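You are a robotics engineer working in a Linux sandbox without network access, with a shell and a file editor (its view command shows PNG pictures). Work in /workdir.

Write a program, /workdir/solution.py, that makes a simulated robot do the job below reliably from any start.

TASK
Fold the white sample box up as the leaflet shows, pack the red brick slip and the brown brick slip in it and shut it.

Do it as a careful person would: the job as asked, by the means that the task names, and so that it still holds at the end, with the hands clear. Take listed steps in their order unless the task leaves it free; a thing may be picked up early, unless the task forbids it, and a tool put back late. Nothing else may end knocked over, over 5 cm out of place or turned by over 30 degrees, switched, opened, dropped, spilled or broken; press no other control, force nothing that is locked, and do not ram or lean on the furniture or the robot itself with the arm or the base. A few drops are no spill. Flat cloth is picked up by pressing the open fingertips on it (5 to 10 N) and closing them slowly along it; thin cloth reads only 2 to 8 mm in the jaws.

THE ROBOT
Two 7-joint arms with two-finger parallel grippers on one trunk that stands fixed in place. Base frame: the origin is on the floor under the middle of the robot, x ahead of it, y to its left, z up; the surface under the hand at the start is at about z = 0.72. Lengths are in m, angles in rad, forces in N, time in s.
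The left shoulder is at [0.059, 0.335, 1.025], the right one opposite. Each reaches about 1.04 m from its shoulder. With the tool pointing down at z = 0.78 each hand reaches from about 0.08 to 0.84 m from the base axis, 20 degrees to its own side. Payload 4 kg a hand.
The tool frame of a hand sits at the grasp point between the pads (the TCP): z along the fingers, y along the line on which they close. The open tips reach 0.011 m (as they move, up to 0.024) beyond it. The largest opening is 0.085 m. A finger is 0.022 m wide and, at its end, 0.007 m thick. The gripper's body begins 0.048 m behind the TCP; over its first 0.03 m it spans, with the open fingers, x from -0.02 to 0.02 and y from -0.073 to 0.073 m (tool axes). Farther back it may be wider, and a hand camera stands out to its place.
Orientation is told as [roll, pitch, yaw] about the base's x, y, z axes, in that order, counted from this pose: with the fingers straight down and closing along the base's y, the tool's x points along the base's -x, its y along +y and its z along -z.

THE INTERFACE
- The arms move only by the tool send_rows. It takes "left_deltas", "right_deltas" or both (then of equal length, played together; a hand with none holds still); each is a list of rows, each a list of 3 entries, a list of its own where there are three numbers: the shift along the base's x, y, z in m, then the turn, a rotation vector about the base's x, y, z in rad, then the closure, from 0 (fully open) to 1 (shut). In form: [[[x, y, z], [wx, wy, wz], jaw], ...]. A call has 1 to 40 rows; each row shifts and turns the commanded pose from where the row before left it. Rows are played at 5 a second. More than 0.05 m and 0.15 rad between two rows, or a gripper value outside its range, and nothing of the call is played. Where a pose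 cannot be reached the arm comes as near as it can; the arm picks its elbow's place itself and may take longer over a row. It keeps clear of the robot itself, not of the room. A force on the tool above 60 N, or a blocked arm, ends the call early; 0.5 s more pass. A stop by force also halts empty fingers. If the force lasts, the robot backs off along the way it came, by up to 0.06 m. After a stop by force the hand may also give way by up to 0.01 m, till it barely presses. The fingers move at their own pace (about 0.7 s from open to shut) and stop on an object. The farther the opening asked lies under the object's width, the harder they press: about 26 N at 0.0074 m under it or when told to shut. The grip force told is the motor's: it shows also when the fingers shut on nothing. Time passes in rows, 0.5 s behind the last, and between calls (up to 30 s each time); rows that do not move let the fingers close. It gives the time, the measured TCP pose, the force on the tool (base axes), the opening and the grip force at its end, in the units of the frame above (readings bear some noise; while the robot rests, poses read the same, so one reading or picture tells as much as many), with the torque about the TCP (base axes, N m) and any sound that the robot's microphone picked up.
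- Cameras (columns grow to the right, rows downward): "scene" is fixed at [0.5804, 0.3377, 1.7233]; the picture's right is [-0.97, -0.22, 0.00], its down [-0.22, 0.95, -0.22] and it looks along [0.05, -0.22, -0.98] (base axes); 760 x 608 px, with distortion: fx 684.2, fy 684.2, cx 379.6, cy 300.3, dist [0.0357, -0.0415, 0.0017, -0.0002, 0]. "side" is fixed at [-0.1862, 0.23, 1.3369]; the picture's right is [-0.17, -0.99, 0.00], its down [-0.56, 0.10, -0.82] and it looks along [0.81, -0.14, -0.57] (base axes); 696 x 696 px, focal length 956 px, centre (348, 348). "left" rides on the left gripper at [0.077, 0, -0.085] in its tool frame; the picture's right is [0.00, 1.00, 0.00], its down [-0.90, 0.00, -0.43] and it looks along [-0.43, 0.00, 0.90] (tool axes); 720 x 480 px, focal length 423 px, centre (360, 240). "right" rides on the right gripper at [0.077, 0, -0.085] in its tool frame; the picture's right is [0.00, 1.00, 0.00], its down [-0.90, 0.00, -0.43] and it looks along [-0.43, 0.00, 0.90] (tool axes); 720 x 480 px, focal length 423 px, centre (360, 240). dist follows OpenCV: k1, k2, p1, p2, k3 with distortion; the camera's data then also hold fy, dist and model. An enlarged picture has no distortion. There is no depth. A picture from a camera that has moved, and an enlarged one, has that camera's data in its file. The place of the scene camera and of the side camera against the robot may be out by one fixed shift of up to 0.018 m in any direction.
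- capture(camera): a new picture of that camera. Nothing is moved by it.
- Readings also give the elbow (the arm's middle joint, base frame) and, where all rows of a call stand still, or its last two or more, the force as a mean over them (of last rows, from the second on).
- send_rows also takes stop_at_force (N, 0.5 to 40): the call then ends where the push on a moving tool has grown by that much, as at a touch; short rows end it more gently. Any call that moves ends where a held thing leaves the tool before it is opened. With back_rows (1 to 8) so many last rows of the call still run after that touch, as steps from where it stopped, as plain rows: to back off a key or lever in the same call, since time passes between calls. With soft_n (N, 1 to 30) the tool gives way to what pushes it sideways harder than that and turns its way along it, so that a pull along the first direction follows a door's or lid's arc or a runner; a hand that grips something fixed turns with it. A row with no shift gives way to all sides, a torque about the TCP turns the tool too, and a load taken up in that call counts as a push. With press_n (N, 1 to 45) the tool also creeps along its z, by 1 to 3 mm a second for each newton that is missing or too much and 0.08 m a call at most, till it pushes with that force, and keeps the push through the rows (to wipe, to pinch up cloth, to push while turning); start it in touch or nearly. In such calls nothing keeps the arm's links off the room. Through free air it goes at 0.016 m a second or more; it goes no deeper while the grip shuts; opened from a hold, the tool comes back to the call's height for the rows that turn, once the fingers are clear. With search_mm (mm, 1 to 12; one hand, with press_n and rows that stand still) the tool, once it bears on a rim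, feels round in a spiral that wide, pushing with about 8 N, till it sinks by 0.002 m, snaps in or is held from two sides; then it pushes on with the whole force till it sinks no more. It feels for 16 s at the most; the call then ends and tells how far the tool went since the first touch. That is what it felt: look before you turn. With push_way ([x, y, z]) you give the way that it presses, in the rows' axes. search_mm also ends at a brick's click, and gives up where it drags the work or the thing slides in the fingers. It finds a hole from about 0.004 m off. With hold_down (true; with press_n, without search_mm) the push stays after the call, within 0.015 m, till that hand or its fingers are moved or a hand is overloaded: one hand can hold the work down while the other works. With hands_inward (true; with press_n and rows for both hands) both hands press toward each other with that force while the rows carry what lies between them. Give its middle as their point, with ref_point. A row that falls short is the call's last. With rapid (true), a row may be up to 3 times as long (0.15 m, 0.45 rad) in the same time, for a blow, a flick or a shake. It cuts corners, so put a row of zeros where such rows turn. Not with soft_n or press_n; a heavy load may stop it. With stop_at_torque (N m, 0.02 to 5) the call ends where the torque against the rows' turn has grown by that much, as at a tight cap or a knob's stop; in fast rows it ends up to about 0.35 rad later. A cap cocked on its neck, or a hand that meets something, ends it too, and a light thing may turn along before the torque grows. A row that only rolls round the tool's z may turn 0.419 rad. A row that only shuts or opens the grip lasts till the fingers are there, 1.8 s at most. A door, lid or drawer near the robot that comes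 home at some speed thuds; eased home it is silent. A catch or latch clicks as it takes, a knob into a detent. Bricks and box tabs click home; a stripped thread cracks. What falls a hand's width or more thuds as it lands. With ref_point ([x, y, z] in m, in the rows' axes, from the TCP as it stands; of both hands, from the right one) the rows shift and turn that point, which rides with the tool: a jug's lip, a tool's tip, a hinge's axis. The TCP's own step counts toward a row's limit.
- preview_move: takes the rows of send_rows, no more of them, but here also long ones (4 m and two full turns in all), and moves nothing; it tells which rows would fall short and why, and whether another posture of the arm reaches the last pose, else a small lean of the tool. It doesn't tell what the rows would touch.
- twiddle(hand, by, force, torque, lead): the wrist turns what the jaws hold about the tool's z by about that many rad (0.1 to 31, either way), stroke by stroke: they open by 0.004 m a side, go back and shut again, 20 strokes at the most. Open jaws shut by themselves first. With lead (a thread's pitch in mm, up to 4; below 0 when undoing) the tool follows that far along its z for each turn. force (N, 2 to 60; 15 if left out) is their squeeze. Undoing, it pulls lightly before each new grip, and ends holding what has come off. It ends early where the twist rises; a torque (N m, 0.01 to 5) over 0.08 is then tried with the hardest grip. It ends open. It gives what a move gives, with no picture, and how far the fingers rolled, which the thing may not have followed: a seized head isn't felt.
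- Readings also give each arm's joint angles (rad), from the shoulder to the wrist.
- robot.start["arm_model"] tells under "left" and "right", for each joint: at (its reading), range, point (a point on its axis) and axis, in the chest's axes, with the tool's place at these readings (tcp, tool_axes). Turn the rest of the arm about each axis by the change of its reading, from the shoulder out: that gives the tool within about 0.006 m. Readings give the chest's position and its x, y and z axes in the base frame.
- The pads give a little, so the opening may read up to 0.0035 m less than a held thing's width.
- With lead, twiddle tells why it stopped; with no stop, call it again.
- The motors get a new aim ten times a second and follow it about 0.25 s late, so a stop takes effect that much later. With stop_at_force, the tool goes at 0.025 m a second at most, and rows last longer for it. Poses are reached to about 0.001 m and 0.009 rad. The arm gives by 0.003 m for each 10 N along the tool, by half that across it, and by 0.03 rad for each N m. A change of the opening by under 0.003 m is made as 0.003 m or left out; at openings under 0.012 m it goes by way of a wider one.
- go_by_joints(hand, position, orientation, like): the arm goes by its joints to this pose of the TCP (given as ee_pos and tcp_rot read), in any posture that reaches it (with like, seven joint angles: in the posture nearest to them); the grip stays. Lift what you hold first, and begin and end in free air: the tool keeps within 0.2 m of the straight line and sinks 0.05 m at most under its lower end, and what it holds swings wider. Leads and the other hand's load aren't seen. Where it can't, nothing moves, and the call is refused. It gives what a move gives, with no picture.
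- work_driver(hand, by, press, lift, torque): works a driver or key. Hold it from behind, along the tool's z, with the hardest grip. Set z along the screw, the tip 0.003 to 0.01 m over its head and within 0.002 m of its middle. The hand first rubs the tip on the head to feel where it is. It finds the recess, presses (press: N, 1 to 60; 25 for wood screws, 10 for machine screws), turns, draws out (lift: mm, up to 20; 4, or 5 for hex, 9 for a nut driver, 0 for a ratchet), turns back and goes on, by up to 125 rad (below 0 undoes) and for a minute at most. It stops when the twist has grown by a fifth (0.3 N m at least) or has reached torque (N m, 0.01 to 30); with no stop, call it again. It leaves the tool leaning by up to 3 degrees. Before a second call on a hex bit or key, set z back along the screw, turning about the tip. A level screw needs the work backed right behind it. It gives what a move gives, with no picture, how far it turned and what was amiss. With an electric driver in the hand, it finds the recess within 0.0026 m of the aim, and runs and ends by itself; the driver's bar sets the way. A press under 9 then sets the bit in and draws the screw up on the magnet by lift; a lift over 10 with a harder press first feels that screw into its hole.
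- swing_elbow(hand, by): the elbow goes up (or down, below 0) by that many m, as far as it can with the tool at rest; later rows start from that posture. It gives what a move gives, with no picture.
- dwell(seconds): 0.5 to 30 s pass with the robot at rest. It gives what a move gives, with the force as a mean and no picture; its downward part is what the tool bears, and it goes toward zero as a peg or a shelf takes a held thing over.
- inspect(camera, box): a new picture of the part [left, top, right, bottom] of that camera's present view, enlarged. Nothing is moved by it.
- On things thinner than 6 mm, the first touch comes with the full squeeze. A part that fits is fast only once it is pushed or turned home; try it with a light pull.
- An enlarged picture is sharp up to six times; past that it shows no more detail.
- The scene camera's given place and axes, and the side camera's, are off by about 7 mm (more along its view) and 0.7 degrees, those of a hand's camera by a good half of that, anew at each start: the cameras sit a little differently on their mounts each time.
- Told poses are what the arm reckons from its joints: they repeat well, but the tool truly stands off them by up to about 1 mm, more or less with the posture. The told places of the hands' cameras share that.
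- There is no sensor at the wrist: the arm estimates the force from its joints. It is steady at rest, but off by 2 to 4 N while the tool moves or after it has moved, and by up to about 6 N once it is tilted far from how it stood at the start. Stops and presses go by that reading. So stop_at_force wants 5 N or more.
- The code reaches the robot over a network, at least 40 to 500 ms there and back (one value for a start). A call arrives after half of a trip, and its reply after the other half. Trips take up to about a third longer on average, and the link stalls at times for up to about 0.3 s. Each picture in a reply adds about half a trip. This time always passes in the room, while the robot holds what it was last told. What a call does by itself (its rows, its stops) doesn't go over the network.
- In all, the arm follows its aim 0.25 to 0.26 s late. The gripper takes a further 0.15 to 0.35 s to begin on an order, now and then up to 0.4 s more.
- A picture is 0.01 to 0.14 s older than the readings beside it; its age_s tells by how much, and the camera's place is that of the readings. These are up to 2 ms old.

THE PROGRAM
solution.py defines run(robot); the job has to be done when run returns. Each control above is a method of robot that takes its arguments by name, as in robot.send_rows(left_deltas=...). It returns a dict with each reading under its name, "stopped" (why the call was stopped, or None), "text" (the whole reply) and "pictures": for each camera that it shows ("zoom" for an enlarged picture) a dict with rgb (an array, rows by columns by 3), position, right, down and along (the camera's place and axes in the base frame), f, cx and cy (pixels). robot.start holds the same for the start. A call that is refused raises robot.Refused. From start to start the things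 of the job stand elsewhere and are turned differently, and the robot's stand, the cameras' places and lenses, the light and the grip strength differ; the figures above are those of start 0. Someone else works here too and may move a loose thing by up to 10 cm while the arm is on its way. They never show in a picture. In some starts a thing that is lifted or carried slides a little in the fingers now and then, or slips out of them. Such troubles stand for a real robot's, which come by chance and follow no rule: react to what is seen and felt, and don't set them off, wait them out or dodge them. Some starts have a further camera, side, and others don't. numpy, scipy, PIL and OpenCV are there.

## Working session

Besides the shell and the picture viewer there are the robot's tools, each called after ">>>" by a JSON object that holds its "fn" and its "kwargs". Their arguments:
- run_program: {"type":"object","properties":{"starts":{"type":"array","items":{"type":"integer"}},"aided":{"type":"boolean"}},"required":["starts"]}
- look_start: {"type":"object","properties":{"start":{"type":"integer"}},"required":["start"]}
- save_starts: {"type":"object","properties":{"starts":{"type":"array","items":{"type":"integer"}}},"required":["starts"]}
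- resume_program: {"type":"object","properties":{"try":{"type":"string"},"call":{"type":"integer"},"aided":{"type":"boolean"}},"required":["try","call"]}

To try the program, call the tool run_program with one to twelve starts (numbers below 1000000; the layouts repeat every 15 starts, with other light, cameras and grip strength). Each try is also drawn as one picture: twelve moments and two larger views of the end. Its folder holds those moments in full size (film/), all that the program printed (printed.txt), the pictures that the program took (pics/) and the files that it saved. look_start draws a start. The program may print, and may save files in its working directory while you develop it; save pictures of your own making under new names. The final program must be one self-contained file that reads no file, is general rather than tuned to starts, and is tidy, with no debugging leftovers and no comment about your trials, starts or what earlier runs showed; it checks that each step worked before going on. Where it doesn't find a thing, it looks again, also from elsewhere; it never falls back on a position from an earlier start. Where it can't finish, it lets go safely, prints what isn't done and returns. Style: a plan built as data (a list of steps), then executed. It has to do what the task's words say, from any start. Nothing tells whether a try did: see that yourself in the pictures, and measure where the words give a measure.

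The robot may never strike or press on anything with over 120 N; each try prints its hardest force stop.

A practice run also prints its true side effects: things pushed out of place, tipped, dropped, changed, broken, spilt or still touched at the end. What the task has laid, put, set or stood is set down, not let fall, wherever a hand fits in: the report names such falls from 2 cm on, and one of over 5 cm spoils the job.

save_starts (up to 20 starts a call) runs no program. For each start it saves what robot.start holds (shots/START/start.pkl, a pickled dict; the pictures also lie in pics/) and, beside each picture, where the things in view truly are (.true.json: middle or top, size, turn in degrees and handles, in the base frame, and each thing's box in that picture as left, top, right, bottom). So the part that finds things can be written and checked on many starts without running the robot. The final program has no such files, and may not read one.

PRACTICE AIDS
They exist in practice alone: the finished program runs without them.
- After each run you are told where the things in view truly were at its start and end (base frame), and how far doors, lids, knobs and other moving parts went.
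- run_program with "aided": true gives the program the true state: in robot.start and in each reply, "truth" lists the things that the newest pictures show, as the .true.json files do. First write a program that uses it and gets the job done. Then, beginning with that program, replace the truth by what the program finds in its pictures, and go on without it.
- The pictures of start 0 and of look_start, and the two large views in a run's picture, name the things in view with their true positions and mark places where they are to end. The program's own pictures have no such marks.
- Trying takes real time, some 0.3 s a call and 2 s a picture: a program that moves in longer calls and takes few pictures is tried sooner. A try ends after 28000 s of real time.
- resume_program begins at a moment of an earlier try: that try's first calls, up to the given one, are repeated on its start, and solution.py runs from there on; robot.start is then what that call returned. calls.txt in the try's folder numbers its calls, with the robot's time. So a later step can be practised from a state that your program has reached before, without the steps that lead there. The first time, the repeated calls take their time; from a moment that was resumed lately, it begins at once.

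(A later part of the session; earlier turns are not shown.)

>>> {"fn": "run_program", "kwargs": {"starts": [18,35,52,69,86,103], "aided": true}}

```text
start 18: the program ran to its end; ended at 594 s after 274 calls; force stops 1, the hardest at 60 N; side effects: none; picture: runs/064_start18/film.png
truly, at the start (base frame, m): white sample box middle [0.565, 0.07, 0.721], turned -60.0 degrees; red brick slip middle [0.367, -0.01, 0.73], turned -78.0 degrees; white sample box inside top [0.567, 0.071, 0.723], turned -60.0 degrees; brown brick slip middle [0.52, -0.137, 0.73], turned 169.0 degrees; white sample box right front ear middle [0.534, -0.065, 0.721], turned to 0.0 degrees (shut 90.0, open 0.0); white sample box left front ear middle [0.432, 0.109, 0.721], turned to 0.0 degrees (shut 90.0, open 0.0); white sample box left side middle [0.514, 0.157, 0.721], turned to 0.0 degrees (shut 90.0, open 0.0); white sample box front wall middle [0.484, 0.023, 0.721], turned to -0.0 degrees (shut 90.0, open 0.0); white sample box wall top middle [0.464, 0.011, 0.721], turned to 0.0 degrees (shut 90.0, open 0.0); white sample box inner wall middle [0.445, 0.0, 0.721], turned to 0.0 degrees (shut 90.0, open 0.0); white sample box right side middle [0.616, -0.018, 0.721], turned to 0.0 degrees (shut 90.0, open 0.0); white sample box left back ear middle [0.595, 0.204, 0.721], turned to 0.0 degrees (shut 90.0, open 0.0); white sample box back wall middle [0.646, 0.117, 0.721], turned to -0.0 degrees (shut 90.0, open 0.0); white sample box left lid wing middle [0.679, 0.242, 0.721], turned to 0.0 degrees (shut 90.0, open 0.0); leaflet middle [0.843, -0.062, 0.853], turned -135.0 degrees; white sample box right back ear middle [0.696, 0.03, 0.721], turned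 to 0.0 degrees (shut 90.0, open 0.0)
truly, at the end (base frame, m): white sample box middle [0.452, -0.03, 0.721], turned -39.0 degrees; red brick slip middle [0.427, -0.006, 0.733], turned 50.0 degrees; white sample box inside top [0.453, -0.029, 0.723], turned -39.0 degrees; brown brick slip middle [0.482, -0.045, 0.733], turned -130.0 degrees; white sample box wall top middle [0.407, -0.085, 0.761], turned to 81.1 degrees (shut 90.0, open 0.0); white sample box front wall middle [0.405, -0.087, 0.741], turned to 89.3 degrees (shut 90.0, open 0.0); white sample box inner wall middle [0.409, -0.082, 0.742], turned to 97.7 degrees (shut 90.0, open 0.0); white sample box lid flap middle [0.411, -0.079, 0.741], turned to 88.8 degrees (shut 90.0, open 0.0); white sample box left front ear middle [0.362, -0.048, 0.741], turned to 89.5 degrees (shut 90.0, open 0.0); white sample box lid middle [0.455, -0.026, 0.758], turned to 91.5 degrees (shut 90.0, open 0.0); white sample box right front ear middle [0.451, -0.121, 0.741], turned to 89.5 degrees (shut 90.0, open 0.0); white sample box left back ear middle [0.451, 0.063, 0.741], turned to 89.8 degrees (shut 90.0, open 0.0); white sample box left lid wing middle [0.394, 0.021, 0.743], turned to 90.1 degrees (shut 90.0, open 0.0); white sample box left side middle [0.389, 0.022, 0.741], turned to 89.1 degrees (shut 90.0, open 0.0); white sample box back wall middle [0.499, 0.027, 0.741], turned to 90.4 degrees (shut 90.0, open 0.0); white sample box right lid wing middle [0.513, -0.076, 0.743], turned to 91.8 degrees (shut 90.0, open 0.0)
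truly, parts that move: white sample box right front ear turns from 90 (shut) to 0 (open) degrees: 0 at the start, -78.9 to 154 on the way, 89.5 at the end; white sample box left front ear turns from 90 (shut) to 0 (open) degrees: 0 at the start, -71.3 to 157.3 on the way, 89.5 at the end; white sample box left side turns from 90 (shut) to 0 (open) degrees: 0 at the start, 0 to 160 on the way, 89.1 at the end; white sample box front wall turns from 90 (shut) to 0 (open) degrees: -0 at the start, -0.2 to 92.9 on the way, 89.3 at the end; white sample box wall top turns from 90 (shut) to 0 (open) degrees: 0 at the start, 0 to 86 on the way, 81.1 at the end; white sample box inner wall turns from 90 (shut) to 0 (open) degrees: 0 at the start, 0 to 125.8 on the way, 97.7 at the end; white sample box right side turns from 90 (shut) to 0 (open) degrees: 0 at the start, 0 to 161.5 on the way, 88.5 at the end; white sample box left back ear turns from 90 (shut) to 0 (open) degrees: 0 at the start, -71.3 to 163.5 on the way, 89.8 at the end
fold the right back ear in: stopped in row 20 (left hand): the force on the tool passed its limit at 60 N (the readings are from after the stop); the commanded pose is now the measured one
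roll the front over the ears and lock it: the tabs did not click home
left: []

start 35: the program ran to its end; ended at 523 s after 256 calls; force stops 0; side effects: none; picture: runs/064_start35/film.png
truly, at the start (base frame, m): white sample box middle [0.547, 0.174, 0.721], turned -63.0 degrees; red brick slip middle [0.359, 0.036, 0.73], turned 14.0 degrees; white sample box inside top [0.548, 0.175, 0.723], turned -63.0 degrees; brown brick slip middle [0.58, -0.096, 0.73], turned -95.0 degrees; white sample box right front ear middle [0.509, 0.041, 0.721], turned to 0.0 degrees (shut 90.0, open 0.0); white sample box left side middle [0.5, 0.264, 0.721], turned to 0.0 degrees (shut 90.0, open 0.0); white sample box left back ear middle [0.583, 0.306, 0.721], turned to 0.0 degrees (shut 90.0, open 0.0); white sample box left front ear middle [0.416, 0.22, 0.721], turned to 0.0 degrees (shut 90.0, open 0.0); white sample box right side middle [0.593, 0.084, 0.721], turned to 0.0 degrees (shut 90.0, open 0.0); white sample box left lid wing middle [0.668, 0.34, 0.721], turned to 0.0 degrees (shut 90.0, open 0.0); white sample box back wall middle [0.63, 0.217, 0.721], turned to -0.0 degrees (shut 90.0, open 0.0); white sample box inner wall middle [0.423, 0.11, 0.721], turned to 0.0 degrees (shut 90.0, open 0.0); white sample box wall top middle [0.443, 0.12, 0.721], turned to 0.0 degrees (shut 90.0, open 0.0); white sample box front wall middle [0.463, 0.131, 0.721], turned to -0.0 degrees (shut 90.0, open 0.0); white sample box lid middle [0.708, 0.258, 0.721], turned to 0.0 degrees (shut 90.0, open 0.0); white sample box right back ear middle [0.676, 0.127, 0.721], turned to 0.0 degrees (shut 90.0, open 0.0)
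truly, at the end (base frame, m): white sample box middle [0.392, 0.062, 0.721], turned -58.0 degrees; white sample box inside top [0.394, 0.063, 0.723], turned -58.0 degrees; white sample box right lid wing middle [0.435, -0.002, 0.743], turned to 91.2 degrees (shut 90.0, open 0.0); white sample box right side middle [0.435, -0.008, 0.741], turned to 89.1 degrees (shut 90.0, open 0.0); white sample box right back ear middle [0.484, 0.049, 0.741], turned to 89.8 degrees (shut 90.0, open 0.0); white sample box back wall middle [0.455, 0.101, 0.741], turned to 90.4 degrees (shut 90.0, open 0.0); white sample box left lid wing middle [0.354, 0.129, 0.743], turned to 89.7 degrees (shut 90.0, open 0.0); white sample box lid middle [0.396, 0.065, 0.758], turned to 91.5 degrees (shut 90.0, open 0.0); white sample box left side middle [0.35, 0.132, 0.741], turned to 89.1 degrees (shut 90.0, open 0.0); white sample box wall top middle [0.332, 0.025, 0.761], turned to 81.6 degrees (shut 90.0, open 0.0); white sample box lid flap middle [0.338, 0.029, 0.741], turned to 88.8 degrees (shut 90.0, open 0.0); white sample box inner wall middle [0.335, 0.027, 0.742], turned to 97.3 degrees (shut 90.0, open 0.0); white sample box front wall middle [0.329, 0.023, 0.741], turned to 89.3 degrees (shut 90.0, open 0.0); white sample box left front ear middle [0.302, 0.074, 0.741], turned to 89.5 degrees (shut 90.0, open 0.0); leaflet middle [0.86, 0.061, 0.853], turned -117.0 degrees
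truly, parts that move: white sample box right front ear turns from 90 (shut) to 0 (open) degrees: 0 at the start, -78.9 to 158.3 on the way, 89.5 at the end; white sample box left side turns from 90 (shut) to 0 (open) degrees: 0 at the start, 0 to 159.5 on the way, 89.1 at the end; white sample box left back ear turns from 90 (shut) to 0 (open) degrees: 0 at the start, -70.2 to 161 on the way, 89.8 at the end; white sample box left front ear turns from 90 (shut) to 0 (open) degrees: 0 at the start, -70.3 to 153.2 on the way, 89.5 at the end; white sample box right side turns from 90 (shut) to 0 (open) degrees: 0 at the start, 0 to 161.3 on the way, 89.1 at the end; white sample box left lid wing turns from 90 (shut) to 0 (open) degrees: 0 at the start, 0 to 172 on the way, 89.7 at the end; white sample box back wall turns from 90 (shut) to 0 (open) degrees: -0 at the start, -0.7 to 90.7 on the way, 90.4 at the end; white sample box inner wall turns from 90 (shut) to 0 (open) degrees: 0 at the start, 0 to 125.4 on the way, 97.3 at the end
roll the front over the ears and lock it: the inner wall has not come down behind the ears
left: []

start 52: the program ran to its end; ended at 460 s after 233 calls; force stops 0; side effects: none; picture: runs/064_start52/film.png
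truly, at the start (base frame, m): white sample box middle [0.568, 0.129, 0.721], turned -18.0 degrees; red brick slip middle [0.374, 0.018, 0.73], turned 18.0 degrees; white sample box inside top [0.568, 0.13, 0.723], turned -18.0 degrees; brown brick slip middle [0.508, -0.111, 0.73], turned 176.0 degrees; white sample box left back ear middle [0.5, 0.248, 0.721], turned to 0.0 degrees (shut 90.0, open 0.0); white sample box left side middle [0.471, 0.159, 0.721], turned to 0.0 degrees (shut 90.0, open 0.0); white sample box left lid wing middle [0.536, 0.332, 0.721], turned to 0.0 degrees (shut 90.0, open 0.0); white sample box back wall middle [0.596, 0.218, 0.721], turned to -0.0 degrees (shut 90.0, open 0.0); white sample box lid middle [0.623, 0.302, 0.721], turned to 0.0 degrees (shut 90.0, open 0.0); white sample box inner wall middle [0.526, -0.004, 0.721], turned to 0.0 degrees (shut 90.0, open 0.0); white sample box wall top middle [0.532, 0.017, 0.721], turned to 0.0 degrees (shut 90.0, open 0.0); white sample box left front ear middle [0.443, 0.069, 0.721], turned to 0.0 degrees (shut 90.0, open 0.0); white sample box front wall middle [0.539, 0.039, 0.721], turned to -0.0 degrees (shut 90.0, open 0.0); white sample box right front ear middle [0.635, 0.008, 0.721], turned to 0.0 degrees (shut 90.0, open 0.0); white sample box right back ear middle [0.692, 0.187, 0.721], turned to 0.0 degrees (shut 90.0, open 0.0); white sample box lid flap middle [0.648, 0.382, 0.721], turned to 0.0 degrees (shut 90.0, open 0.0)
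truly, at the end (base frame, m): white sample box middle [0.405, 0.092, 0.721], turned -54.0 degrees; red brick slip middle [0.39, 0.119, 0.733], turned 35.0 degrees; white sample box inside top [0.407, 0.093, 0.723], turned -54.0 degrees; brown brick slip middle [0.428, 0.071, 0.733], turned -144.0 degrees; white sample box wall top middle [0.348, 0.05, 0.761], turned to 86.3 degrees (shut 90.0, open 0.0); white sample box front wall middle [0.345, 0.048, 0.741], turned to 89.2 degrees (shut 90.0, open 0.0); white sample box inner wall middle [0.351, 0.053, 0.742], turned to 92.6 degrees (shut 90.0, open 0.0); white sample box right front ear middle [0.382, 0.004, 0.741], turned to 89.5 degrees (shut 90.0, open 0.0); white sample box lid flap middle [0.354, 0.055, 0.74], turned to 88.5 degrees (shut 90.0, open 0.0); white sample box lid middle [0.409, 0.095, 0.758], turned to 91.8 degrees (shut 90.0, open 0.0); white sample box left back ear middle [0.428, 0.182, 0.741], turned to 89.7 degrees (shut 90.0, open 0.0); white sample box left front ear middle [0.314, 0.097, 0.741], turned to 89.5 degrees (shut 90.0, open 0.0); white sample box right lid wing middle [0.453, 0.032, 0.743], turned to 91.9 degrees (shut 90.0, open 0.0); white sample box right side middle [0.453, 0.026, 0.741], turned to 89.2 degrees (shut 90.0, open 0.0); white sample box back wall middle [0.465, 0.135, 0.741], turned to 90.4 degrees (shut 90.0, open 0.0); white sample box left lid wing middle [0.362, 0.156, 0.743], turned to 89.6 degrees (shut 90.0, open 0.0)
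truly, parts that move: white sample box left back ear turns from 90 (shut) to 0 (open) degrees: 0 at the start, -50.3 to 162.7 on the way, 89.7 at the end; white sample box left side turns from 90 (shut) to 0 (open) degrees: 0 at the start, 0 to 153.8 on the way, 89.1 at the end; white sample box left lid wing turns from 90 (shut) to 0 (open) degrees: 0 at the start, 0 to 172 on the way, 89.6 at the end; white sample box back wall turns from 90 (shut) to 0 (open) degrees: -0 at the start, -0.5 to 90.6 on the way, 90.4 at the end; white sample box lid turns from 90 (shut) to 0 (open) degrees: 0 at the start, -0.2 to 91.8 on the way, 91.8 at the end; white sample box inner wall turns from 90 (shut) to 0 (open) degrees: 0 at the start, 0 to 126.5 on the way, 92.6 at the end; white sample box wall top turns from 90 (shut) to 0 (open) degrees: 0 at the start, 0 to 90.6 on the way, 86.3 at the end; white sample box left front ear turns from 90 (shut) to 0 (open) degrees: 0 at the start, -50.4 to 155.9 on the way, 89.5 at the end
left: []

start 69: the program ran to its end; ended at 630 s after 268 calls; force stops 0; side effects: none; picture: runs/064_start69/film.png
truly, at the start (base frame, m): white sample box middle [0.61, 0.088, 0.721], turned -47.0 degrees; red brick slip middle [0.414, -0.013, 0.73], turned -154.0 degrees; white sample box inside top [0.611, 0.089, 0.723], turned -47.0 degrees; brown brick slip middle [0.532, -0.107, 0.73], turned 170.0 degrees; white sample box left side middle [0.54, 0.162, 0.721], turned to 0.0 degrees (shut 90.0, open 0.0); white sample box left front ear middle [0.472, 0.096, 0.721], turned to 0.0 degrees (shut 90.0, open 0.0); white sample box left back ear middle [0.608, 0.225, 0.721], turned to 0.0 degrees (shut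 90.0, open 0.0); white sample box right front ear middle [0.61, -0.05, 0.721], turned to 0.0 degrees (shut 90.0, open 0.0); white sample box inner wall middle [0.509, -0.007, 0.721], turned to 0.0 degrees (shut 90.0, open 0.0); white sample box wall top middle [0.525, 0.008, 0.721], turned to 0.0 degrees (shut 90.0, open 0.0); white sample box front wall middle [0.542, 0.024, 0.721], turned to -0.0 degrees (shut 90.0, open 0.0); white sample box back wall middle [0.678, 0.153, 0.721], turned to -0.0 degrees (shut 90.0, open 0.0); white sample box left lid wing middle [0.681, 0.282, 0.721], turned to 0.0 degrees (shut 90.0, open 0.0); white sample box right side middle [0.679, 0.015, 0.721], turned to 0.0 degrees (shut 90.0, open 0.0); white sample box lid middle [0.742, 0.213, 0.721], turned to 0.0 degrees (shut 90.0, open 0.0); white sample box right back ear middle [0.747, 0.079, 0.721], turned to 0.0 degrees (shut 90.0, open 0.0)
truly, at the end (base frame, m): white sample box middle [0.406, 0.06, 0.721], turned -61.0 degrees; white sample box inside top [0.408, 0.061, 0.723], turned -61.0 degrees; white sample box wall top middle [0.344, 0.025, 0.761], turned to 78.9 degrees (shut 90.0, open 0.0); white sample box lid flap middle [0.352, 0.029, 0.748], turned to 86.8 degrees (shut 90.0, open 0.0); white sample box inner wall middle [0.348, 0.027, 0.743], turned to 99.8 degrees (shut 90.0, open 0.0); white sample box front wall middle [0.342, 0.024, 0.741], turned to 89.4 degrees (shut 90.0, open 0.0); white sample box lid middle [0.413, 0.063, 0.762], turned to 92.1 degrees (shut 90.0, open 0.0); white sample box left back ear middle [0.44, 0.146, 0.741], turned to 89.2 degrees (shut 90.0, open 0.0); white sample box right lid wing middle [0.447, -0.005, 0.747],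 turned to 92.3 degrees (shut 90.0, open 0.0); white sample box right side middle [0.446, -0.012, 0.741], turned to 89.2 degrees (shut 90.0, open 0.0); white sample box left front ear middle [0.317, 0.076, 0.741], turned to 89.5 degrees (shut 90.0, open 0.0); white sample box left lid wing middle [0.373, 0.129, 0.747], turned to 90.7 degrees (shut 90.0, open 0.0); white sample box back wall middle [0.472, 0.096, 0.741], turned to 86.6 degrees (shut 90.0, open 0.0); white sample box left side middle [0.367, 0.131, 0.741], turned to 89.1 degrees (shut 90.0, open 0.0)
truly, parts that move: white sample box left side turns from 90 (shut) to 0 (open) degrees: 0 at the start, 0 to 160.8 on the way, 89.1 at the end; white sample box left front ear turns from 90 (shut) to 0 (open) degrees: 0 at the start, -76.5 to 152.9 on the way, 89.5 at the end; white sample box left back ear turns from 90 (shut) to 0 (open) degrees: 0 at the start, -76.5 to 159.1 on the way, 89.2 at the end; white sample box right front ear turns from 90 (shut) to 0 (open) degrees: 0 at the start, -78.5 to 155.2 on the way, 89.5 at the end; white sample box inner wall turns from 90 (shut) to 0 (open) degrees: 0 at the start, 0 to 127.5 on the way, 99.8 at the end; white sample box wall top turns from 90 (shut) to 0 (open) degrees: 0 at the start, 0 to 82.4 on the way, 78.9 at the end; white sample box front wall turns from 90 (shut) to 0 (open) degrees: -0 at the start, -0.2 to 94.7 on the way, 89.4 at the end; white sample box back wall turns from 90 (shut) to 0 (open) degrees: -0 at the start, -0.6 to 90.7 on the way, 86.6 at the end
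fold the left side up: the jaws missed the red slip
roll the front over the ears and lock it: the inner wall has not come down behind the ears
left: []

start 86: the program ran to its end; ended at 553 s after 266 calls; force stops 0; side effects: none; picture: runs/064_start86/film.png
truly, at the start (base frame, m): white sample box middle [0.591, 0.161, 0.721], turned -72.0 degrees; red brick slip middle [0.413, 0.035, 0.73], turned -106.0 degrees; white sample box inside top [0.592, 0.161, 0.723], turned -72.0 degrees; brown brick slip middle [0.522, -0.185, 0.73], turned -135.0 degrees; white sample box left side middle [0.559, 0.257, 0.721], turned to 0.0 degrees (shut 90.0, open 0.0); white sample box left front ear middle [0.469, 0.227, 0.721], turned to 0.0 degrees (shut 90.0, open 0.0); white sample box left back ear middle [0.647, 0.286, 0.721], turned to 0.0 degrees (shut 90.0, open 0.0); white sample box right front ear middle [0.533, 0.035, 0.721], turned to 0.0 degrees (shut 90.0, open 0.0); white sample box front wall middle [0.502, 0.131, 0.721], turned to -0.0 degrees (shut 90.0, open 0.0); white sample box back wall middle [0.68, 0.191, 0.721], turned to -0.0 degrees (shut 90.0, open 0.0); white sample box left lid wing middle [0.737, 0.306, 0.721], turned to 0.0 degrees (shut 90.0, open 0.0); white sample box wall top middle [0.48, 0.124, 0.721], turned to 0.0 degrees (shut 90.0, open 0.0); white sample box inner wall middle [0.459, 0.117, 0.721], turned to 0.0 degrees (shut 90.0, open 0.0); white sample box lid middle [0.764, 0.219, 0.721], turned to 0.0 degrees (shut 90.0, open 0.0); white sample box right side middle [0.623, 0.065, 0.721], turned to 0.0 degrees (shut 90.0, open 0.0); star knob middle [0.793, 0.48, 0.741], turned 135.0 degrees
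truly, at the end (base frame, m): white sample box middle [0.417, 0.039, 0.721], turned -56.0 degrees; white sample box inside top [0.419, 0.04, 0.723], turned -56.0 degrees; white sample box wall top middle [0.358, -0.001, 0.761], turned to 81.8 degrees (shut 90.0, open 0.0); white sample box lid flap middle [0.365, 0.003, 0.744], turned to 85.7 degrees (shut 90.0, open 0.0); white sample box inner wall middle [0.362, 0.001, 0.742], turned to 97.1 degrees (shut 90.0, open 0.0); white sample box front wall middle [0.356, -0.003, 0.741], turned to 89.3 degrees (shut 90.0, open 0.0); white sample box lid middle [0.423, 0.043, 0.76], turned to 93.6 degrees (shut 90.0, open 0.0); white sample box left front ear middle [0.326, 0.047, 0.741], turned to 89.5 degrees (shut 90.0, open 0.0); white sample box right lid wing middle [0.464, -0.022, 0.745], turned to 91.3 degrees (shut 90.0, open 0.0); white sample box left back ear middle [0.443, 0.128, 0.741], turned to 89.2 degrees (shut 90.0, open 0.0); white sample box right side middle [0.463, -0.029, 0.741], turned to 89.3 degrees (shut 90.0, open 0.0); white sample box left lid wing middle [0.378, 0.105, 0.745], turned to 90.4 degrees (shut 90.0, open 0.0); white sample box left side middle [0.371, 0.106, 0.741], turned to 89.3 degrees (shut 90.0, open 0.0); white sample box back wall middle [0.48, 0.081, 0.741], turned to 86.8 degrees (shut 90.0, open 0.0)
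truly, parts that move: white sample box left side turns from 90 (shut) to 0 (open) degrees: 0 at the start, 0 to 160.9 on the way, 89.3 at the end; white sample box left front ear turns from 90 (shut) to 0 (open) degrees: 0 at the start, -74.6 to 152.6 on the way, 89.5 at the end; white sample box left back ear turns from 90 (shut) to 0 (open) degrees: 0 at the start, -74.6 to 163.6 on the way, 89.2 at the end; white sample box right front ear turns from 90 (shut) to 0 (open) degrees: 0 at the start, -78.9 to 148.6 on the way, 89.5 at the end; white sample box front wall turns from 90 (shut) to 0 (open) degrees: -0 at the start, -0.1 to 94.5 on the way, 89.3 at the end; white sample box back wall turns from 90 (shut) to 0 (open) degrees: -0 at the start, -0.9 to 90.6 on the way, 86.8 at the end; white sample box left lid wing turns from 90 (shut) to 0 (open) degrees: 0 at the start, 0 to 172 on the way, 90.4 at the end; white sample box wall top turns from 90 (shut) to 0 (open) degrees: 0 at the start, 0 to 85.9 on the way, 81.8 at the end
roll the front over the ears and lock it: the inner wall has not come down behind the ears
left: []

start 103: the program ran to its end; ended at 590 s after 242 calls; force stops 0; side effects: none; picture: runs/064_start103/film.png
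truly, at the start (base frame, m): white sample box middle [0.587, 0.051, 0.721], turned -97.0 degrees; red brick slip middle [0.362, 0.084, 0.73], turned -149.0 degrees; white sample box inside top [0.589, 0.051, 0.723], turned -97.0 degrees; brown brick slip middle [0.397, -0.133, 0.73], turned -75.0 degrees; leaflet middle [0.73, -0.286, 0.853], turned -164.0 degrees; white sample box right front ear middle [0.48, -0.037, 0.721], turned to 0.0 degrees (shut 90.0, open 0.0); white sample box right side middle [0.574, -0.05, 0.721], turned to 0.0 degrees (shut 90.0, open 0.0); white sample box left front ear middle [0.506, 0.163, 0.721], turned to 0.0 degrees (shut 90.0, open 0.0); white sample box right back ear middle [0.666, -0.061, 0.721], turned to 0.0 degrees (shut 90.0, open 0.0); white sample box left side middle [0.6, 0.151, 0.721], turned to 0.0 degrees (shut 90.0, open 0.0); white sample box front wall middle [0.494, 0.063, 0.721], turned to -0.0 degrees (shut 90.0, open 0.0); white sample box wall top middle [0.471, 0.066, 0.721], turned to 0.0 degrees (shut 90.0, open 0.0); white sample box inner wall middle [0.449, 0.069, 0.721], turned to 0.0 degrees (shut 90.0, open 0.0); white sample box left back ear middle [0.692, 0.139, 0.721], turned to 0.0 degrees (shut 90.0, open 0.0); white sample box right lid wing middle [0.758, -0.064, 0.721], turned to 0.0 degrees (shut 90.0, open 0.0); white sample box back wall middle [0.68, 0.039, 0.721], turned to -0.0 degrees (shut 90.0, open 0.0)
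truly, at the end (base frame, m): white sample box middle [0.408, 0.076, 0.721], turned -92.0 degrees; red brick slip middle [0.414, 0.109, 0.733], turned 178.0 degrees; white sample box inside top [0.409, 0.076, 0.723], turned -92.0 degrees; brown brick slip middle [0.411, 0.046, 0.733], turned -4.0 degrees; white sample box right lid wing middle [0.408, -0.001, 0.744], turned to 91.2 degrees (shut 90.0, open 0.0); white sample box right side middle [0.405, -0.006, 0.741], turned to 89.1 degrees (shut 90.0, open 0.0); white sample box left back ear middle [0.481, 0.133, 0.741], turned to 89.7 degrees (shut 90.0, open 0.0); white sample box left lid wing middle [0.413, 0.153, 0.744], turned to 91.5 degrees (shut 90.0, open 0.0); white sample box left side middle [0.411, 0.158, 0.741], turned to 89.1 degrees (shut 90.0, open 0.0); white sample box right back ear middle [0.477, 0.014, 0.741], turned to 89.7 degrees (shut 90.0, open 0.0); white sample box lid middle [0.412, 0.076, 0.759], turned to 91.1 degrees (shut 90.0, open 0.0); white sample box right front ear middle [0.335, 0.021, 0.741], turned to 89.5 degrees (shut 90.0, open 0.0); white sample box wall top middle [0.337, 0.078, 0.761], turned to 80.0 degrees (shut 90.0, open 0.0); white sample box back wall middle [0.482, 0.073, 0.741], turned to 90.4 degrees (shut 90.0, open 0.0); white sample box lid flap middle [0.344, 0.078, 0.742], turned to 89.2 degrees (shut 90.0, open 0.0); white sample box inner wall middle [0.341, 0.078, 0.742], turned to 98.8 degrees (shut 90.0, open 0.0)
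truly, parts that move: white sample box right front ear turns from 90 (shut) to 0 (open) degrees: 0 at the start, -76.5 to 155 on the way, 89.5 at the end; white sample box right side turns from 90 (shut) to 0 (open) degrees: 0 at the start, 0 to 160.8 on the way, 89.1 at the end; white sample box left front ear turns from 90 (shut) to 0 (open) degrees: 0 at the start, -78.9 to 153.2 on the way, 89.5 at the end; white sample box right back ear turns from 90 (shut) to 0 (open) degrees: 0 at the start, -76.5 to 157.2 on the way, 89.7 at the end; white sample box left side turns from 90 (shut) to 0 (open) degrees: 0 at the start, 0 to 161.3 on the way, 89.1 at the end; white sample box front wall turns from 90 (shut) to 0 (open) degrees: -0 at the start, -0.2 to 93.3 on the way, 89.3 at the end; white sample box wall top turns from 90 (shut) to 0 (open) degrees: 0 at the start, 0 to 84.3 on the way, 80 at the end; white sample box inner wall turns from 90 (shut) to 0 (open) degrees: 0 at the start, 0 to 125.9 on the way, 98.8 at the end
look at the box: stopped in row 10 (right hand): the arm was blocked (upper arm on something outside); the commanded pose is now the measured one
left: []
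```

```bash
cd /workdir; for s in 18 35 69 86 52 103; do echo "--- $s"; awk '/== roll the front/{f=1} /== pack the red/{f=0} f' runs/064_start$s/log.txt | grep -E "roll_front|!!|LOOK|\[1" | grep -v "share" | sed -E 's/ l\[[^]]*\] F\[[^]]*\] w0//' | cut -c1-150; done
```

```text
--- 18
 #130 t=293 take_hold:1101 r[30,-114,60] F[1,1,1] w58  
 #131 t=297 roll_front:1312 r[31,-49,58] F[3,-7,0] w60  rs=80 ls=80 rfe=104 lfe=105 fw=93
 #132 t=302 roll_front:1315 r[30,-58,50] F[2,-1,2] w34  ls=77 rfe=107 lfe=103
 #133 t=306 roll_front:1316 r[31,-59,27] F[4,-3,22] w29  ls=81 rfe=91 lfe=91 wt=18 iw=112
 #134 t=309 roll_front:1320 r[31,-63,26] F[2,6,9] w23  rs=83 ls=83 fw=90 wt=22 iw=120
 #135 t=310 release:1108 r[31,-64,26] F[1,4,10] w21  
 #136 t=313 travel:920 r[31,-66,25] F[1,2,9] w18 room 21 rs=85 ls=85 wt=27 iw=126
 #137 t=315 roll_front:1326 r[29,-69,24] F[0,-2,8] w15  wt=36 X=542 Y=74
 #138 t=317 roll_front:1331 r[29,-72,9] F[-1,0,18] w10  wt=55 iw=123
 #139 t=322 roll_front:1330 r[29,-71,20] F[0,-2,1] w10  wt=57 X=540 Y=77 A=-59
 #140 t=324 roll_front:1331 r[28,-74,9] F[-1,-2,21] w10  rs=87 iw=120 X=538
 #141 t=329 roll_front:1330 r[29,-71,19] F[2,-3,2] w11  X=540
 #142 t=331 roll_front:1331 r[29,-73,9] F[-2,-2,19] w10  wt=59
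 #143 t=334 roll_front:1336 r[30,-73,56] F[0,2,1] w71  ls=83 rfe=84 lfe=82 fw=52 wt=32 iw=76 Y=73 A=-63
!! roll the front over the ears and lock it: the tabs did not click home
LOOK t=338 box[539,73,-63] err[-0.9,-0.7] -0.0 rfe=84-5 fw=52-3 wt=32+5 iw=76+0 red[58,-198] e3 brown[220,-132] e2
 #148 t=343 travel:920 r[31,-115,137] F[1,1,0] w58 room 63 
 #151 t=344 approach:1058 r[30,-115,59] F[1,1,1] w58  
 #153 t=351 roll_front:1312 r[31,-49,57] F[3,-6,2] w60  rs=85 rfe=96 lfe=94 fw=91
 #154 t=356 roll_front:1315 r[30,-60,49] F[0,-3,3] w34  rfe=102 lfe=96 iw=74
 #155 t=360 roll_front:1316 r[31,-62,16] F[1,4,6] w27  rfe=89 lfe=89 fw=89 wt=41 iw=109
 #156 t=362 roll_front:1320 r[30,-69,18] F[3,5,2] w10  rs=86 ls=86 fw=91 wt=54 iw=123
 #159 t=368 roll_front:1326 r[29,-70,18] F[2,1,-0] w9  wt=60
  [160] heard: click, click
 #160 t=370 roll_front:1331 r[29,-70,12] F[0,3,22] w10  rs=89 ls=89 wt=86 iw=95
 #161 t=373 roll_front:1336 r[28,-70,58] F[2,1,-0] w26  
 #162 t=376 travel:920 r[97,-147,210] F[1,0,1] w0 room 33 
LOOK t=376 box[537,74,-63] err[0.2,-0.4] 0.1 rs=89-1 ls=89-1 rfe=90+0 lfe=90+0 fw=89-1 wt=85-15 iw=94+4 red[59,-196] e1 brown[220,-131] e2
--- 35
 #112 t=230 roll_front:1312 r[31,-50,56] F[0,-13,0] w60  rs=81 ls=78 rfe=123 lfe=110 fw=94
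 #113 t=234 roll_front:1315 r[31,-59,48] F[-2,-6,1] w34  rs=74 ls=69 rfe=128 lfe=116 fw=97 iw=71
 #114 t=239 roll_front:1316 r[28,-59,19] F[-3,-1,7] w53  rfe=88 lfe=100 fw=86 iw=84
!! roll the front over the ears and lock it: the inner wall has not come down behind the ears
 #116 t=242 let_go:1635 r[30,-64,81] F[0,-1,-0] w66  rfe=82 lfe=79 fw=55 iw=74 Y=178 A=-61
 #117 t=244 travel:920 r[41,-257,210] F[0,-2,1] w0 room 27 
LOOK t=244 box[544,178,-61] err[0.9,2.6] -0.2 rs=73+1 ls=73+0 fw=55-3 brown[258,-101] e3 red[35,-263] e4
 #124 t=258 take_hold:1101 r[30,-116,59] F[-1,-3,2] w58  
 #125 t=262 roll_front:1312 r[31,-51,56] F[0,-12,2] w60  rs=84 ls=81 rfe=110 lfe=101 fw=92
 #126 t=266 roll_front:1315 r[31,-62,49] F[-1,-9,4] w34  rfe=120 lfe=106
 #127 t=270 roll_front:1316 r[31,-62,22] F[1,-4,15] w29  rfe=91 lfe=91 wt=22 iw=116
 #128 t=273 roll_front:1320 r[31,-67,21] F[0,2,3] w20  ls=85 wt=27 iw=124
 #129 t=274 release:1108 r[31,-69,21] F[0,-3,5] w17  wt=32
 #130 t=277 travel:920 r[31,-70,21] F[0,-4,6] w15 room 21 rs=86 wt=39
 #131 t=279 roll_front:1326 r[30,-72,19] F[0,-4,3] w9  ls=87 wt=58 iw=121
  [132] heard: click, click
 #132 t=282 roll_front:1331 r[30,-72,15] F[0,-4,29] w10  rs=89 wt=84 iw=96
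 #133 t=284 roll_front:1336 r[30,-73,61] F[-1,0,1] w26  fw=89 iw=94
LOOK t=287 box[544,179,-62] err[2.3,2.8] 0.6 rs=89-1 ls=89-1 rfe=90+0 lfe=90+0 fw=89-2 wt=85-11 iw=94+2 brown[258,-101] e3 red[36,-264] e4
--- 69
 #121 t=287 approach:1058 r[30,-115,58] F[1,0,1] w58  
 #122 t=289 take_hold:1101 r[29,-115,60] F[1,0,1] w58  
 #123 t=293 roll_front:1312 r[31,-52,56] F[1,-11,-1] w60  rs=81 ls=80 rfe=115 lfe=109 fw=93
 #124 t=298 roll_front:1315 r[31,-61,48] F[-1,-2,3] w34  rs=77 ls=72 lfe=105 X=609
 #125 t=302 roll_front:1316 r[30,-55,42] F[0,-6,37] w43  ls=74 rfe=111 iw=88
!! roll the front over the ears and lock it: the inner wall has not come down behind the ears
 #126 t=304 let_go:1634 r[26,-59,20] F[-3,2,7] w62  rfe=87 lfe=89 fw=83 iw=94
  [127] stopped in row 3 (right hand): the held thing left the tool; the commanded pose is now the measured one
 #129 t=312 travel:920 r[-14,-260,210] F[1,0,0] w0 room 23 
LOOK t=312 box[607,98,-45] err[0.3,1.8] 0.4 rs=77+1 ls=76+0 fw=53-2 red[-131,-204] e2 brown[112,-218] e1
 #135 t=325 approach:1058 r[30,-114,60] F[-2,0,0] w58  
 #137 t=331 roll_front:1312 r[31,-52,54] F[1,-9,-1] w60  rs=86 ls=83 rfe=92 lfe=91 fw=91
 #138 t=336 roll_front:1315 r[30,-62,47] F[1,-5,3] w34  rfe=97 lfe=94
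 #139 t=340 roll_front:1316 r[29,-62,15] F[1,2,6] w28  rfe=90 lfe=90 wt=17 iw=128
 #140 t=344 roll_front:1320 r[29,-71,15] F[0,3,-4] w12  ls=86 wt=50 iw=123
 #141 t=345 release:1108 r[30,-71,17] F[1,1,-0] w9  wt=58 X=610
 #143 t=351 roll_front:1326 r[30,-71,16] F[1,1,-3] w9  wt=60
  [144] heard: click, click
 #144 t=353 roll_front:1331 r[30,-71,12] F[2,0,24] w10  rs=89 ls=89 wt=82 iw=98
 #145 t=356 roll_front:1336 r[29,-72,56] F[0,1,-0] w26  
LOOK t=359 box[610,98,-45] err[0.1,1.1] 0.1 rs=89-1 ls=89-1 rfe=90+0 lfe=90+0 fw=89-1 wt=82+0 iw=97+3 red[-132,-206] e2 brown[112,-220] e1
--- 86
 #107 t=229 travel:920 r[30,-115,137] F[-1,-2,0] w58 room 96 
 #110 t=230 approach:1058 r[31,-114,60] F[-1,0,2] w58  
 #112 t=236 roll_front:1312 r[31,-50,56] F[-2,-9,2] w60  rs=78 ls=79 rfe=106 lfe=106 fw=93
 #113 t=241 roll_front:1315 r[31,-59,48] F[-3,-5,4] w34  ls=74 rfe=114
 #114 t=245 roll_front:1316 r[32,-58,35] F[5,-7,33] w35  ls=77 rfe=91 lfe=91 fw=91 wt=9 iw=104
!! roll the front over the ears and lock it: the inner wall has not come down behind the ears
 #116 t=249 let_go:1635 r[31,-65,81] F[0,-1,1] w46  ls=79 rfe=79 lfe=79 fw=52 wt=5 iw=76 Y=164 A=-70
 #120 t=259 travel:920 r[435,-251,290] F[-1,-2,0] w0 room 54 
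LOOK t=278 box[588,164,-70] err[-0.7,0.1] 0.3 rs=79+1 ls=79+1 fw=52-4 wt=5+9 brown[303,-185] e2 red[119,-216] e2
 #135 t=291 roll_front:1312 r[31,-52,56] F[-2,-8,3] w59  rs=83 ls=82 rfe=106 lfe=101 fw=92
 #136 t=294 roll_front:1315 r[30,-61,49] F[-1,-6,6] w34  ls=80 rfe=122 lfe=109
 #137 t=299 roll_front:1316 r[32,-62,21] F[2,-4,16] w28  ls=82 rfe=91 lfe=91 wt=20 iw=116
 #138 t=302 roll_front:1320 r[32,-67,20] F[-1,3,3] w18  ls=85 wt=29 iw=124
 #139 t=303 release:1108 r[31,-70,20] F[0,-3,6] w14  rs=86 wt=38
 #141 t=308 roll_front:1326 r[30,-72,19] F[-1,-4,5] w9  ls=87 wt=58 iw=121 Y=166
  [142] heard: click, click
 #142 t=311 roll_front:1331 r[30,-72,15] F[0,-7,34] w10  rs=89 wt=86 iw=95
 #143 t=313 roll_front:1336 r[30,-72,59] F[1,0,2] w26  fw=89 X=587
 #144 t=316 travel:920 r[96,-163,210] F[-1,-1,1] w0 room 36 
LOOK t=316 box[587,166,-69] err[-0.3,1.7] -0.0 rs=89-1 ls=89-1 rfe=90+0 lfe=90+0 fw=89-4 wt=86-13 iw=93+6 brown[303,-189] e2 red[117,-218] e3
--- 52
 #107 t=226 travel:920 r[29,-115,137] F[-1,-1,-2] w58 room 72 
 #111 t=230 take_hold:1101 r[30,-114,59] F[1,0,-1] w58  
 #112 t=234 roll_front:1312 r[31,-50,56] F[2,-8,-1] w60  ls=79 rfe=105 lfe=97 fw=92
 #113 t=239 roll_front:1315 r[31,-60,49] F[1,-5,1] w34  rs=82 rfe=118 lfe=104 Y=129
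 #114 t=243 roll_front:1316 r[30,-60,28] F[-3,-8,20] w29  rfe=92 lfe=91 wt=18 iw=111
 #115 t=246 roll_front:1320 r[30,-64,27] F[-1,1,9] w23  ls=83 rfe=90 lfe=90 fw=90 iw=120
 #118 t=253 roll_front:1326 r[30,-69,24] F[-1,-5,7] w12  wt=44 iw=124
  [119] heard: click, click
 #119 t=255 roll_front:1331 r[30,-70,17] F[-1,-5,30] w10  rs=89 ls=89 wt=91 iw=90
 #120 t=258 roll_front:1336 r[30,-70,62] F[0,0,-1] w26  Y=131
LOOK t=261 box[571,131,-18] err[-0.0,0.2] 0.0 rs=89-1 ls=89-1 rfe=90+0 lfe=90+0 fw=89+1 wt=90-25 iw=89+11 brown[17,-249] e2 red[-138,-196] e2
--- 103
 #111 t=287 travel:920 r[29,-115,137] F[0,0,0] w58 room 43 
 #114 t=290 approach:1058 r[30,-114,59] F[-2,2,-1] w58  
 #116 t=297 roll_front:1312 r[30,-50,55] F[2,-7,0] w60  rs=82 ls=82 rfe=104 lfe=106 fw=92
 #117 t=302 roll_front:1315 r[29,-60,48] F[0,-5,2] w34  ls=79 rfe=114 lfe=109
 #118 t=306 roll_front:1316 r[31,-60,25] F[2,-2,17] w30  ls=81 rfe=91 lfe=91 wt=18 iw=113
 #119 t=310 roll_front:1320 r[31,-65,24] F[2,3,6] w24  rs=84 ls=84 fw=90 wt=22 iw=121
 #120 t=312 release:1108 r[31,-67,23] F[2,1,6] w20  wt=25 iw=126
 #122 t=318 roll_front:1326 r[30,-70,21] F[2,-2,4] w13  wt=45 iw=124
  [123] heard: click, click
 #123 t=321 roll_front:1331 r[30,-72,11] F[0,-2,20] w10  rs=89 ls=89 wt=84 iw=96 Y=51
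 #124 t=324 roll_front:1336 r[29,-71,57] F[0,0,-0] w26  
 #125 t=326 travel:920 r[108,71,210] F[1,-1,0] w0 room 39 
LOOK t=326 box[590,52,-97] err[0.3,-0.5] 0.3 rs=89-1 ls=89-1 rfe=90+0 lfe=90+0 fw=89+2 wt=83-61 iw=96+11 red[114,-213] e1 brown[208,-168] e3
```

```bash
cd /workdir; sed -n '/#133 /,/#144 /p' runs/064_start18/log.txt | cut -c1-170; grep -B3 -A1 "#12[5-7] " runs/064_start18/log.txt | grep share; echo; awk '/== fold the right back ear/{f=1} /== fold the right front ear/{f=0} f' runs/064_start18/log.txt | cut -c1-200
```

```text
 #133 t=306 roll_front:1316 l[-15,25,5] F[1,0,35] w0 r[31,-59,27] F[4,-3,22] w29  ls=81 rfe=91 lfe=91 wt=18 iw=112
 #134 t=309 roll_front:1320 l[-15,25,5] F[1,0,36] w0 r[31,-63,26] F[2,6,9] w23  rs=83 ls=83 fw=90 wt=22 iw=120
 #135 t=310 release:1108 l[-14,25,17] F[-1,-1,0] w0 r[31,-64,26] F[1,4,10] w21  
 #136 t=313 travel:920 l[-61,-64,57] F[-1,1,1] w0 r[31,-66,25] F[1,2,9] w18 room 21 rs=85 ls=85 wt=27 iw=126
 #137 t=315 roll_front:1326 l[-67,-58,29] F[0,5,7] w0 r[29,-69,24] F[0,-2,8] w15  wt=36 X=542 Y=74
 #138 t=317 roll_front:1331 l[-67,-59,28] F[2,5,5] w0 r[29,-72,9] F[-1,0,18] w10  wt=55 iw=123
 #139 t=322 roll_front:1330 l[-69,-62,25] F[-1,2,2] w0 r[29,-71,20] F[0,-2,1] w10  wt=57 X=540 Y=77 A=-59
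 #140 t=324 roll_front:1331 l[-68,-62,25] F[1,2,1] w0 r[28,-74,9] F[-1,-2,21] w10  rs=87 iw=120 X=538
 #141 t=329 roll_front:1330 l[-69,-61,24] F[-1,2,-0] w0 r[29,-71,19] F[2,-3,2] w11  X=540
 #142 t=331 roll_front:1331 l[-68,-62,25] F[1,2,-0] w0 r[29,-73,9] F[-2,-2,19] w10  wt=59
 #143 t=334 roll_front:1336 l[-61,-64,92] F[-2,0,1] w0 r[30,-73,56] F[0,2,1] w71  ls=83 rfe=84 lfe=82 fw=52 wt=32 iw=76 Y=73 A=-63
!! roll the front over the ears and lock it: the tabs did not click home
 #144 t=335 let_go:1635 l[-60,-63,111] F[-1,0,-1] w0 r[29,-73,110] F[2,1,0] w71  
  share right [30,-70,18] [5,-11,-63] hold [-60,-69,48] [-4,21,87] room 35
  share right [30,-70,18] [5,-11,-63] hold [-15,25,6] [0,12,120] room 37

== fold the right back ear in (call 55)
  share right [117,65,11] [-7,-4,-60] hold [-25,-20,6] [-10,6,120] room 21
 #56 t=124 travel:920 l[-25,-19,95] F[-3,1,1] w0 r[115,64,125] F[0,-1,1] w0 room 36 
 ~ locate has_moved good 292 bad 45 shift 0.7
 #59 t=126 approach:1058 l[-25,-19,18] F[-1,-1,0] w0 r[115,65,48] F[0,0,0] w0  
 #60 t=128 take_hold:1101 l[-25,-20,5] F[1,1,35] w0 r[116,64,13] F[1,1,1] w0  
  [61] stopped in row 20 (left hand): the force on the tool passed its limit at 60 N (the readings are from after the stop); the commanded pose is now the measured one
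 #61 t=132 fold_ear:1207 l[-32,-26,5] F[-3,0,4] w0 r[64,85,16] F[0,1,-0] w0  rs=89 rbe=71 X=552 A=-62
!! fold the right back ear in: stopped in row 20 (left hand): the force on the tool passed its limit at 60 N (the readings are from after the stop); the commanded pose is now the measured one
 #62 t=134 let_go:1635 l[-31,-26,75] F[-2,1,-1] w0 r[66,86,86] F[1,0,-1] w0  rs=86 rbe=47 X=547
 #63 t=138 travel:920 l[-51,160,209] F[-2,0,-0] w0 r[76,-122,210] F[0,1,0] w0 room 35 
 ~ locate look good 325 bad 34 shift 16.2
LOOK t=138 box[547,71,-63] err[-0.4,-0.4] 0.1 rbe=47+0 red[18,-244] e1 brown[214,-139] e2
== fold the right back ear in (call 65)
  share right [117,65,11] [-3,-11,-63] hold [-25,-20,6] [-6,10,90] room 29
 #66 t=143 travel:920 l[-25,-21,95] F[-2,1,1] w0 r[89,102,127] F[1,1,0] w0 room 40 
 ~ locate has_moved good 233 bad 20 shift 0.8
 #69 t=145 approach:1058 l[-24,-20,17] F[-2,0,0] w0 r[89,102,50] F[1,1,-0] w0  
 #70 t=147 take_hold:1101 l[-25,-21,4] F[3,2,32] w0 r[90,102,13] F[1,1,0] w0  
 #71 t=151 fold_ear:1207 l[-25,-20,4] F[2,1,33] w0 r[58,53,13] F[0,2,-0] w0  rs=81 rbe=156
 #72 t=157 fold_ear:1211 l[-25,-20,4] F[2,1,33] w0 r[113,56,53] F[1,-1,-0] w0  rs=86 rbe=81
 #73 t=158 release:1108 l[-25,-21,17] F[-2,0,-0] w0 r[113,56,53] F[1,-1,-1] w0  
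 #74 t=162 travel:920 l[-59,155,210] F[-2,0,0] w0 r[150,14,210] F[0,1,0] w0 room 45 
 ~ locate look good 315 bad 13 shift 1.0
LOOK t=162 box[547,71,-63] err[-0.6,-0.6] 0.2 rbe=81+0 red[18,-244] e1 brown[214,-139] e2
```

```bash
cd /workdir; grep -B12 -A12 "blocked" runs/064_start103/log.txt | cut -c1-200 | head -50;  awk '/== fold the left side/{f=1} /== fold the right side/{f=0} f' runs/064_start69/log.txt | cut -c1-200 | head -40
```

```text
 ~ locate has_moved good 152 bad 13 shift 0.8
 #225 t=547 approach:1058 l[-31,273,18] F[1,-1,1] w0 r[44,-73,54] F[-1,0,2] w0  
 #226 t=549 take_hold:1101 l[-30,272,18] F[1,0,1] w0 r[46,-72,43] F[-2,-2,22] w0  
 #228 t=559 shut_lid:1610 l[-30,25,66] F[0,2,9] w0 r[45,-74,42] F[-1,-4,21] w0  lbe=90 bw=90 lid=67 lf=60
 #229 t=561 shut_lid:1611 l[-31,24,64] F[1,1,6] w0 r[45,-76,42] F[2,-5,22] w0  lf=96
 #230 t=563 shut_lid:1612 l[-30,16,52] F[1,4,5] w0 r[45,-76,42] F[2,-4,21] w0  lid=81 lf=103
 #231 t=566 shut_lid:1617 l[-30,13,50] F[1,0,2] w0 r[45,-147,103] F[-1,0,1] w0  rbe=90 lid=83 lf=94
 #232 t=568 shut_lid:1619 l[-31,-15,41] F[1,1,3] w0 r[45,-146,102] F[-1,0,2] w0  lid=91 lf=90
 #233 t=570 shut_lid:1620 l[-32,-15,49] F[2,-1,-1] w0 r[45,-146,102] F[-1,0,1] w0  
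 #234 t=572 shut_lid:1621 l[-32,-15,109] F[2,-1,-2] w0 r[45,-146,102] F[-1,0,1] w0  
 #235 t=574 travel:920 l[-125,60,210] F[1,0,-0] w0 r[127,9,210] F[0,0,1] w0 room 66 
 ~ locate look good 144 bad 108 shift 2.5
  [238] the right upper arm leant on something, up to 32 N | stopped in row 10 (right hand): the arm was blocked (upper arm on something outside); the commanded pose is now the measured one
 #238 t=584 travel:920 l[-411,56,297] F[0,0,0] w0 r[334,73,290] F[-1,1,-0] w0 room 65 
!! look at the box: stopped in row 10 (right hand): the arm was blocked (upper arm on something outside); the commanded pose is now the measured one
 #239 t=586 let_go:1635 l[-411,56,297] F[0,0,0] w0 r[334,73,290] F[-1,1,-0] w0  
 #240 t=588 travel:920 l[-126,60,210] F[1,-1,-0] w0 r[126,9,209] F[0,-2,1] w0 room 91 
 ~ locate look good 141 bad 52 shift 2.6
LOOK t=588 box[408,76,-92] err[-0.6,-0.7] 0.2 rbe=90-8 lbe=90-11 wt=80-58 iw=99+8 bw=90-1 lid=91-3 lf=89+1 red[-29,6] e4 brown[30,5] e1
!! left: []
== fold the left side up (call 11)
  choose fetch left [418,-14,724,0,0,-154] [388,16,720,0,0,-139]
 #12 t=29 travel:920 l[-60,-209,94] F[-1,1,-2] w66 r[219,-374,289] F[0,1,1] w0 room 91 
 #14 t=31 fetch:1418 l[-62,-211,33] F[-1,1,0] w66 r[219,-374,289] F[0,0,1] w0  
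 #15 t=33 fetch:1419 l[-61,-211,3] F[-1,0,1] w66 r[219,-374,289] F[0,0,1] w0  
 #16 t=35 fetch:1420 l[-61,-211,0] F[-1,1,-1] w0 r[219,-374,289] F[0,0,1] w0  
!! fold the left side up: the jaws missed the red slip
 #17 t=38 let_go:1635 l[-62,-211,71] F[-1,0,-2] w0 r[220,-374,290] F[0,0,1] w0  
 #18 t=41 travel:920 l[-237,8,210] F[-1,0,-1] w0 r[6,-98,210] F[1,0,0] w0 room 91 
 ~ locate look good 122 bad 32 shift 0.1
LOOK t=41 box[610,88,-47] err[0.5,-0.7] 0.5  brown[89,-190] e2
== fold the left side up (call 20)
 #21 t=47 travel:920 l[-447,246,300] F[1,0,-2] w0 r[220,-376,290] F[0,1,-0] w0 room 79 
  choose fetch right [534,-108,724,0,0,-10] [534,-138,720,0,0,20]
 #23 t=51 travel:920 l[-447,245,300] F[-1,2,-1] w0 r[88,-189,93] F[1,1,1] w67 room 84 
 #25 t=54 fetch:1418 l[-447,245,300] F[-1,2,-1] w0 r[85,-189,33] F[1,0,-0] w67  
 #26 t=55 fetch:1419 l[-447,245,300] F[-1,2,-1] w0 r[85,-188,3] F[0,1,2] w67  
 #27 t=57 fetch:1420 l[-447,245,300] F[-1,2,-1] w0 r[86,-188,1] F[0,0,1] w50  
 #28 t=61 fetch:1423 l[-447,245,300] F[-1,2,-1] w0 r[109,-209,8] F[-1,1,-1] w50  
 #29 t=62 set_down:1430 l[-447,245,300] F[-1,2,-1] w0 r[110,-209,12] F[0,1,-1] w50  
  [30] stopped in row 6 (right hand): the force on the tool changed by as much as was asked; the commanded pose now lies on the row's line, as far along as the tool got
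 #30 t=64 set_down:1431 l[-447,244,300] F[-1,2,-1] w0 r[109,-209,0] F[2,1,2] w50  
 #31 t=67 set_down:1434 l[-447,245,300] F[-1,1,-1] w0 r[110,-209,55] F[1,0,-0] w66  
  share left [-140,0,2] [8,9,134] hold [25,0,10] [0,-32,-60] room 38
 #32 t=74 travel:920 l[-138,1,96] F[-2,2,-0] w0 r[25,0,103] F[0,0,-1] w0 room 96 
 ~ locate has_moved good 150 bad 53 shift 2.2
 #35 t=77 approach:1058 l[-138,1,14] F[0,1,0] w0 r[25,0,21] F[1,-1,0] w0  
 #36 t=79 take_hold:1101 l[-140,0,1] F[0,0,7] w0 r[25,-1,8] F[5,4,31] w0  
 #37 t=81 raise_flap:1142 l[-131,0,2] F[-21,0,-0] w0 r[26,0,8] F[6,4,31] w0  
 #38 t=83 raise_flap:1145 l[-113,0,24] F[-1,0,-0] w0 r[26,0,8] F[6,3,30] w0  ls=4 Y=86
 #39 t=90 raise_flap:1153 l[-64,1,13] F[-10,2,25] w0 r[25,0,8] F[6,3,30] w0  ls=161 lfe=-76 lbe=-76
 #40 t=93 fold_flap:1169 l[-117,1,53] F[0,1,-2] w0 r[25,0,8] F[6,3,31] w0  ls=84 lfe=-38 lbe=-38
 #41 t=95 release:1108 l[-117,1,53] F[1,1,-2] w0 r[25,-1,21] F[0,0,1] w0  
 #42 t=98 travel:920 l[-112,139,210] F[-1,1,-2] w0 r[-54,-163,210] F[1,0,-0] w0 room 66 
 ~ locate look good 112 bad 24 shift 2.1
LOOK t=98 box[611,86,-47] err[-0.3,0.1] 0.3 ls=84-1 lfe=-38-1 lbe=-38+1 red[-135,-201] e1 brown[110,-208] e1
```

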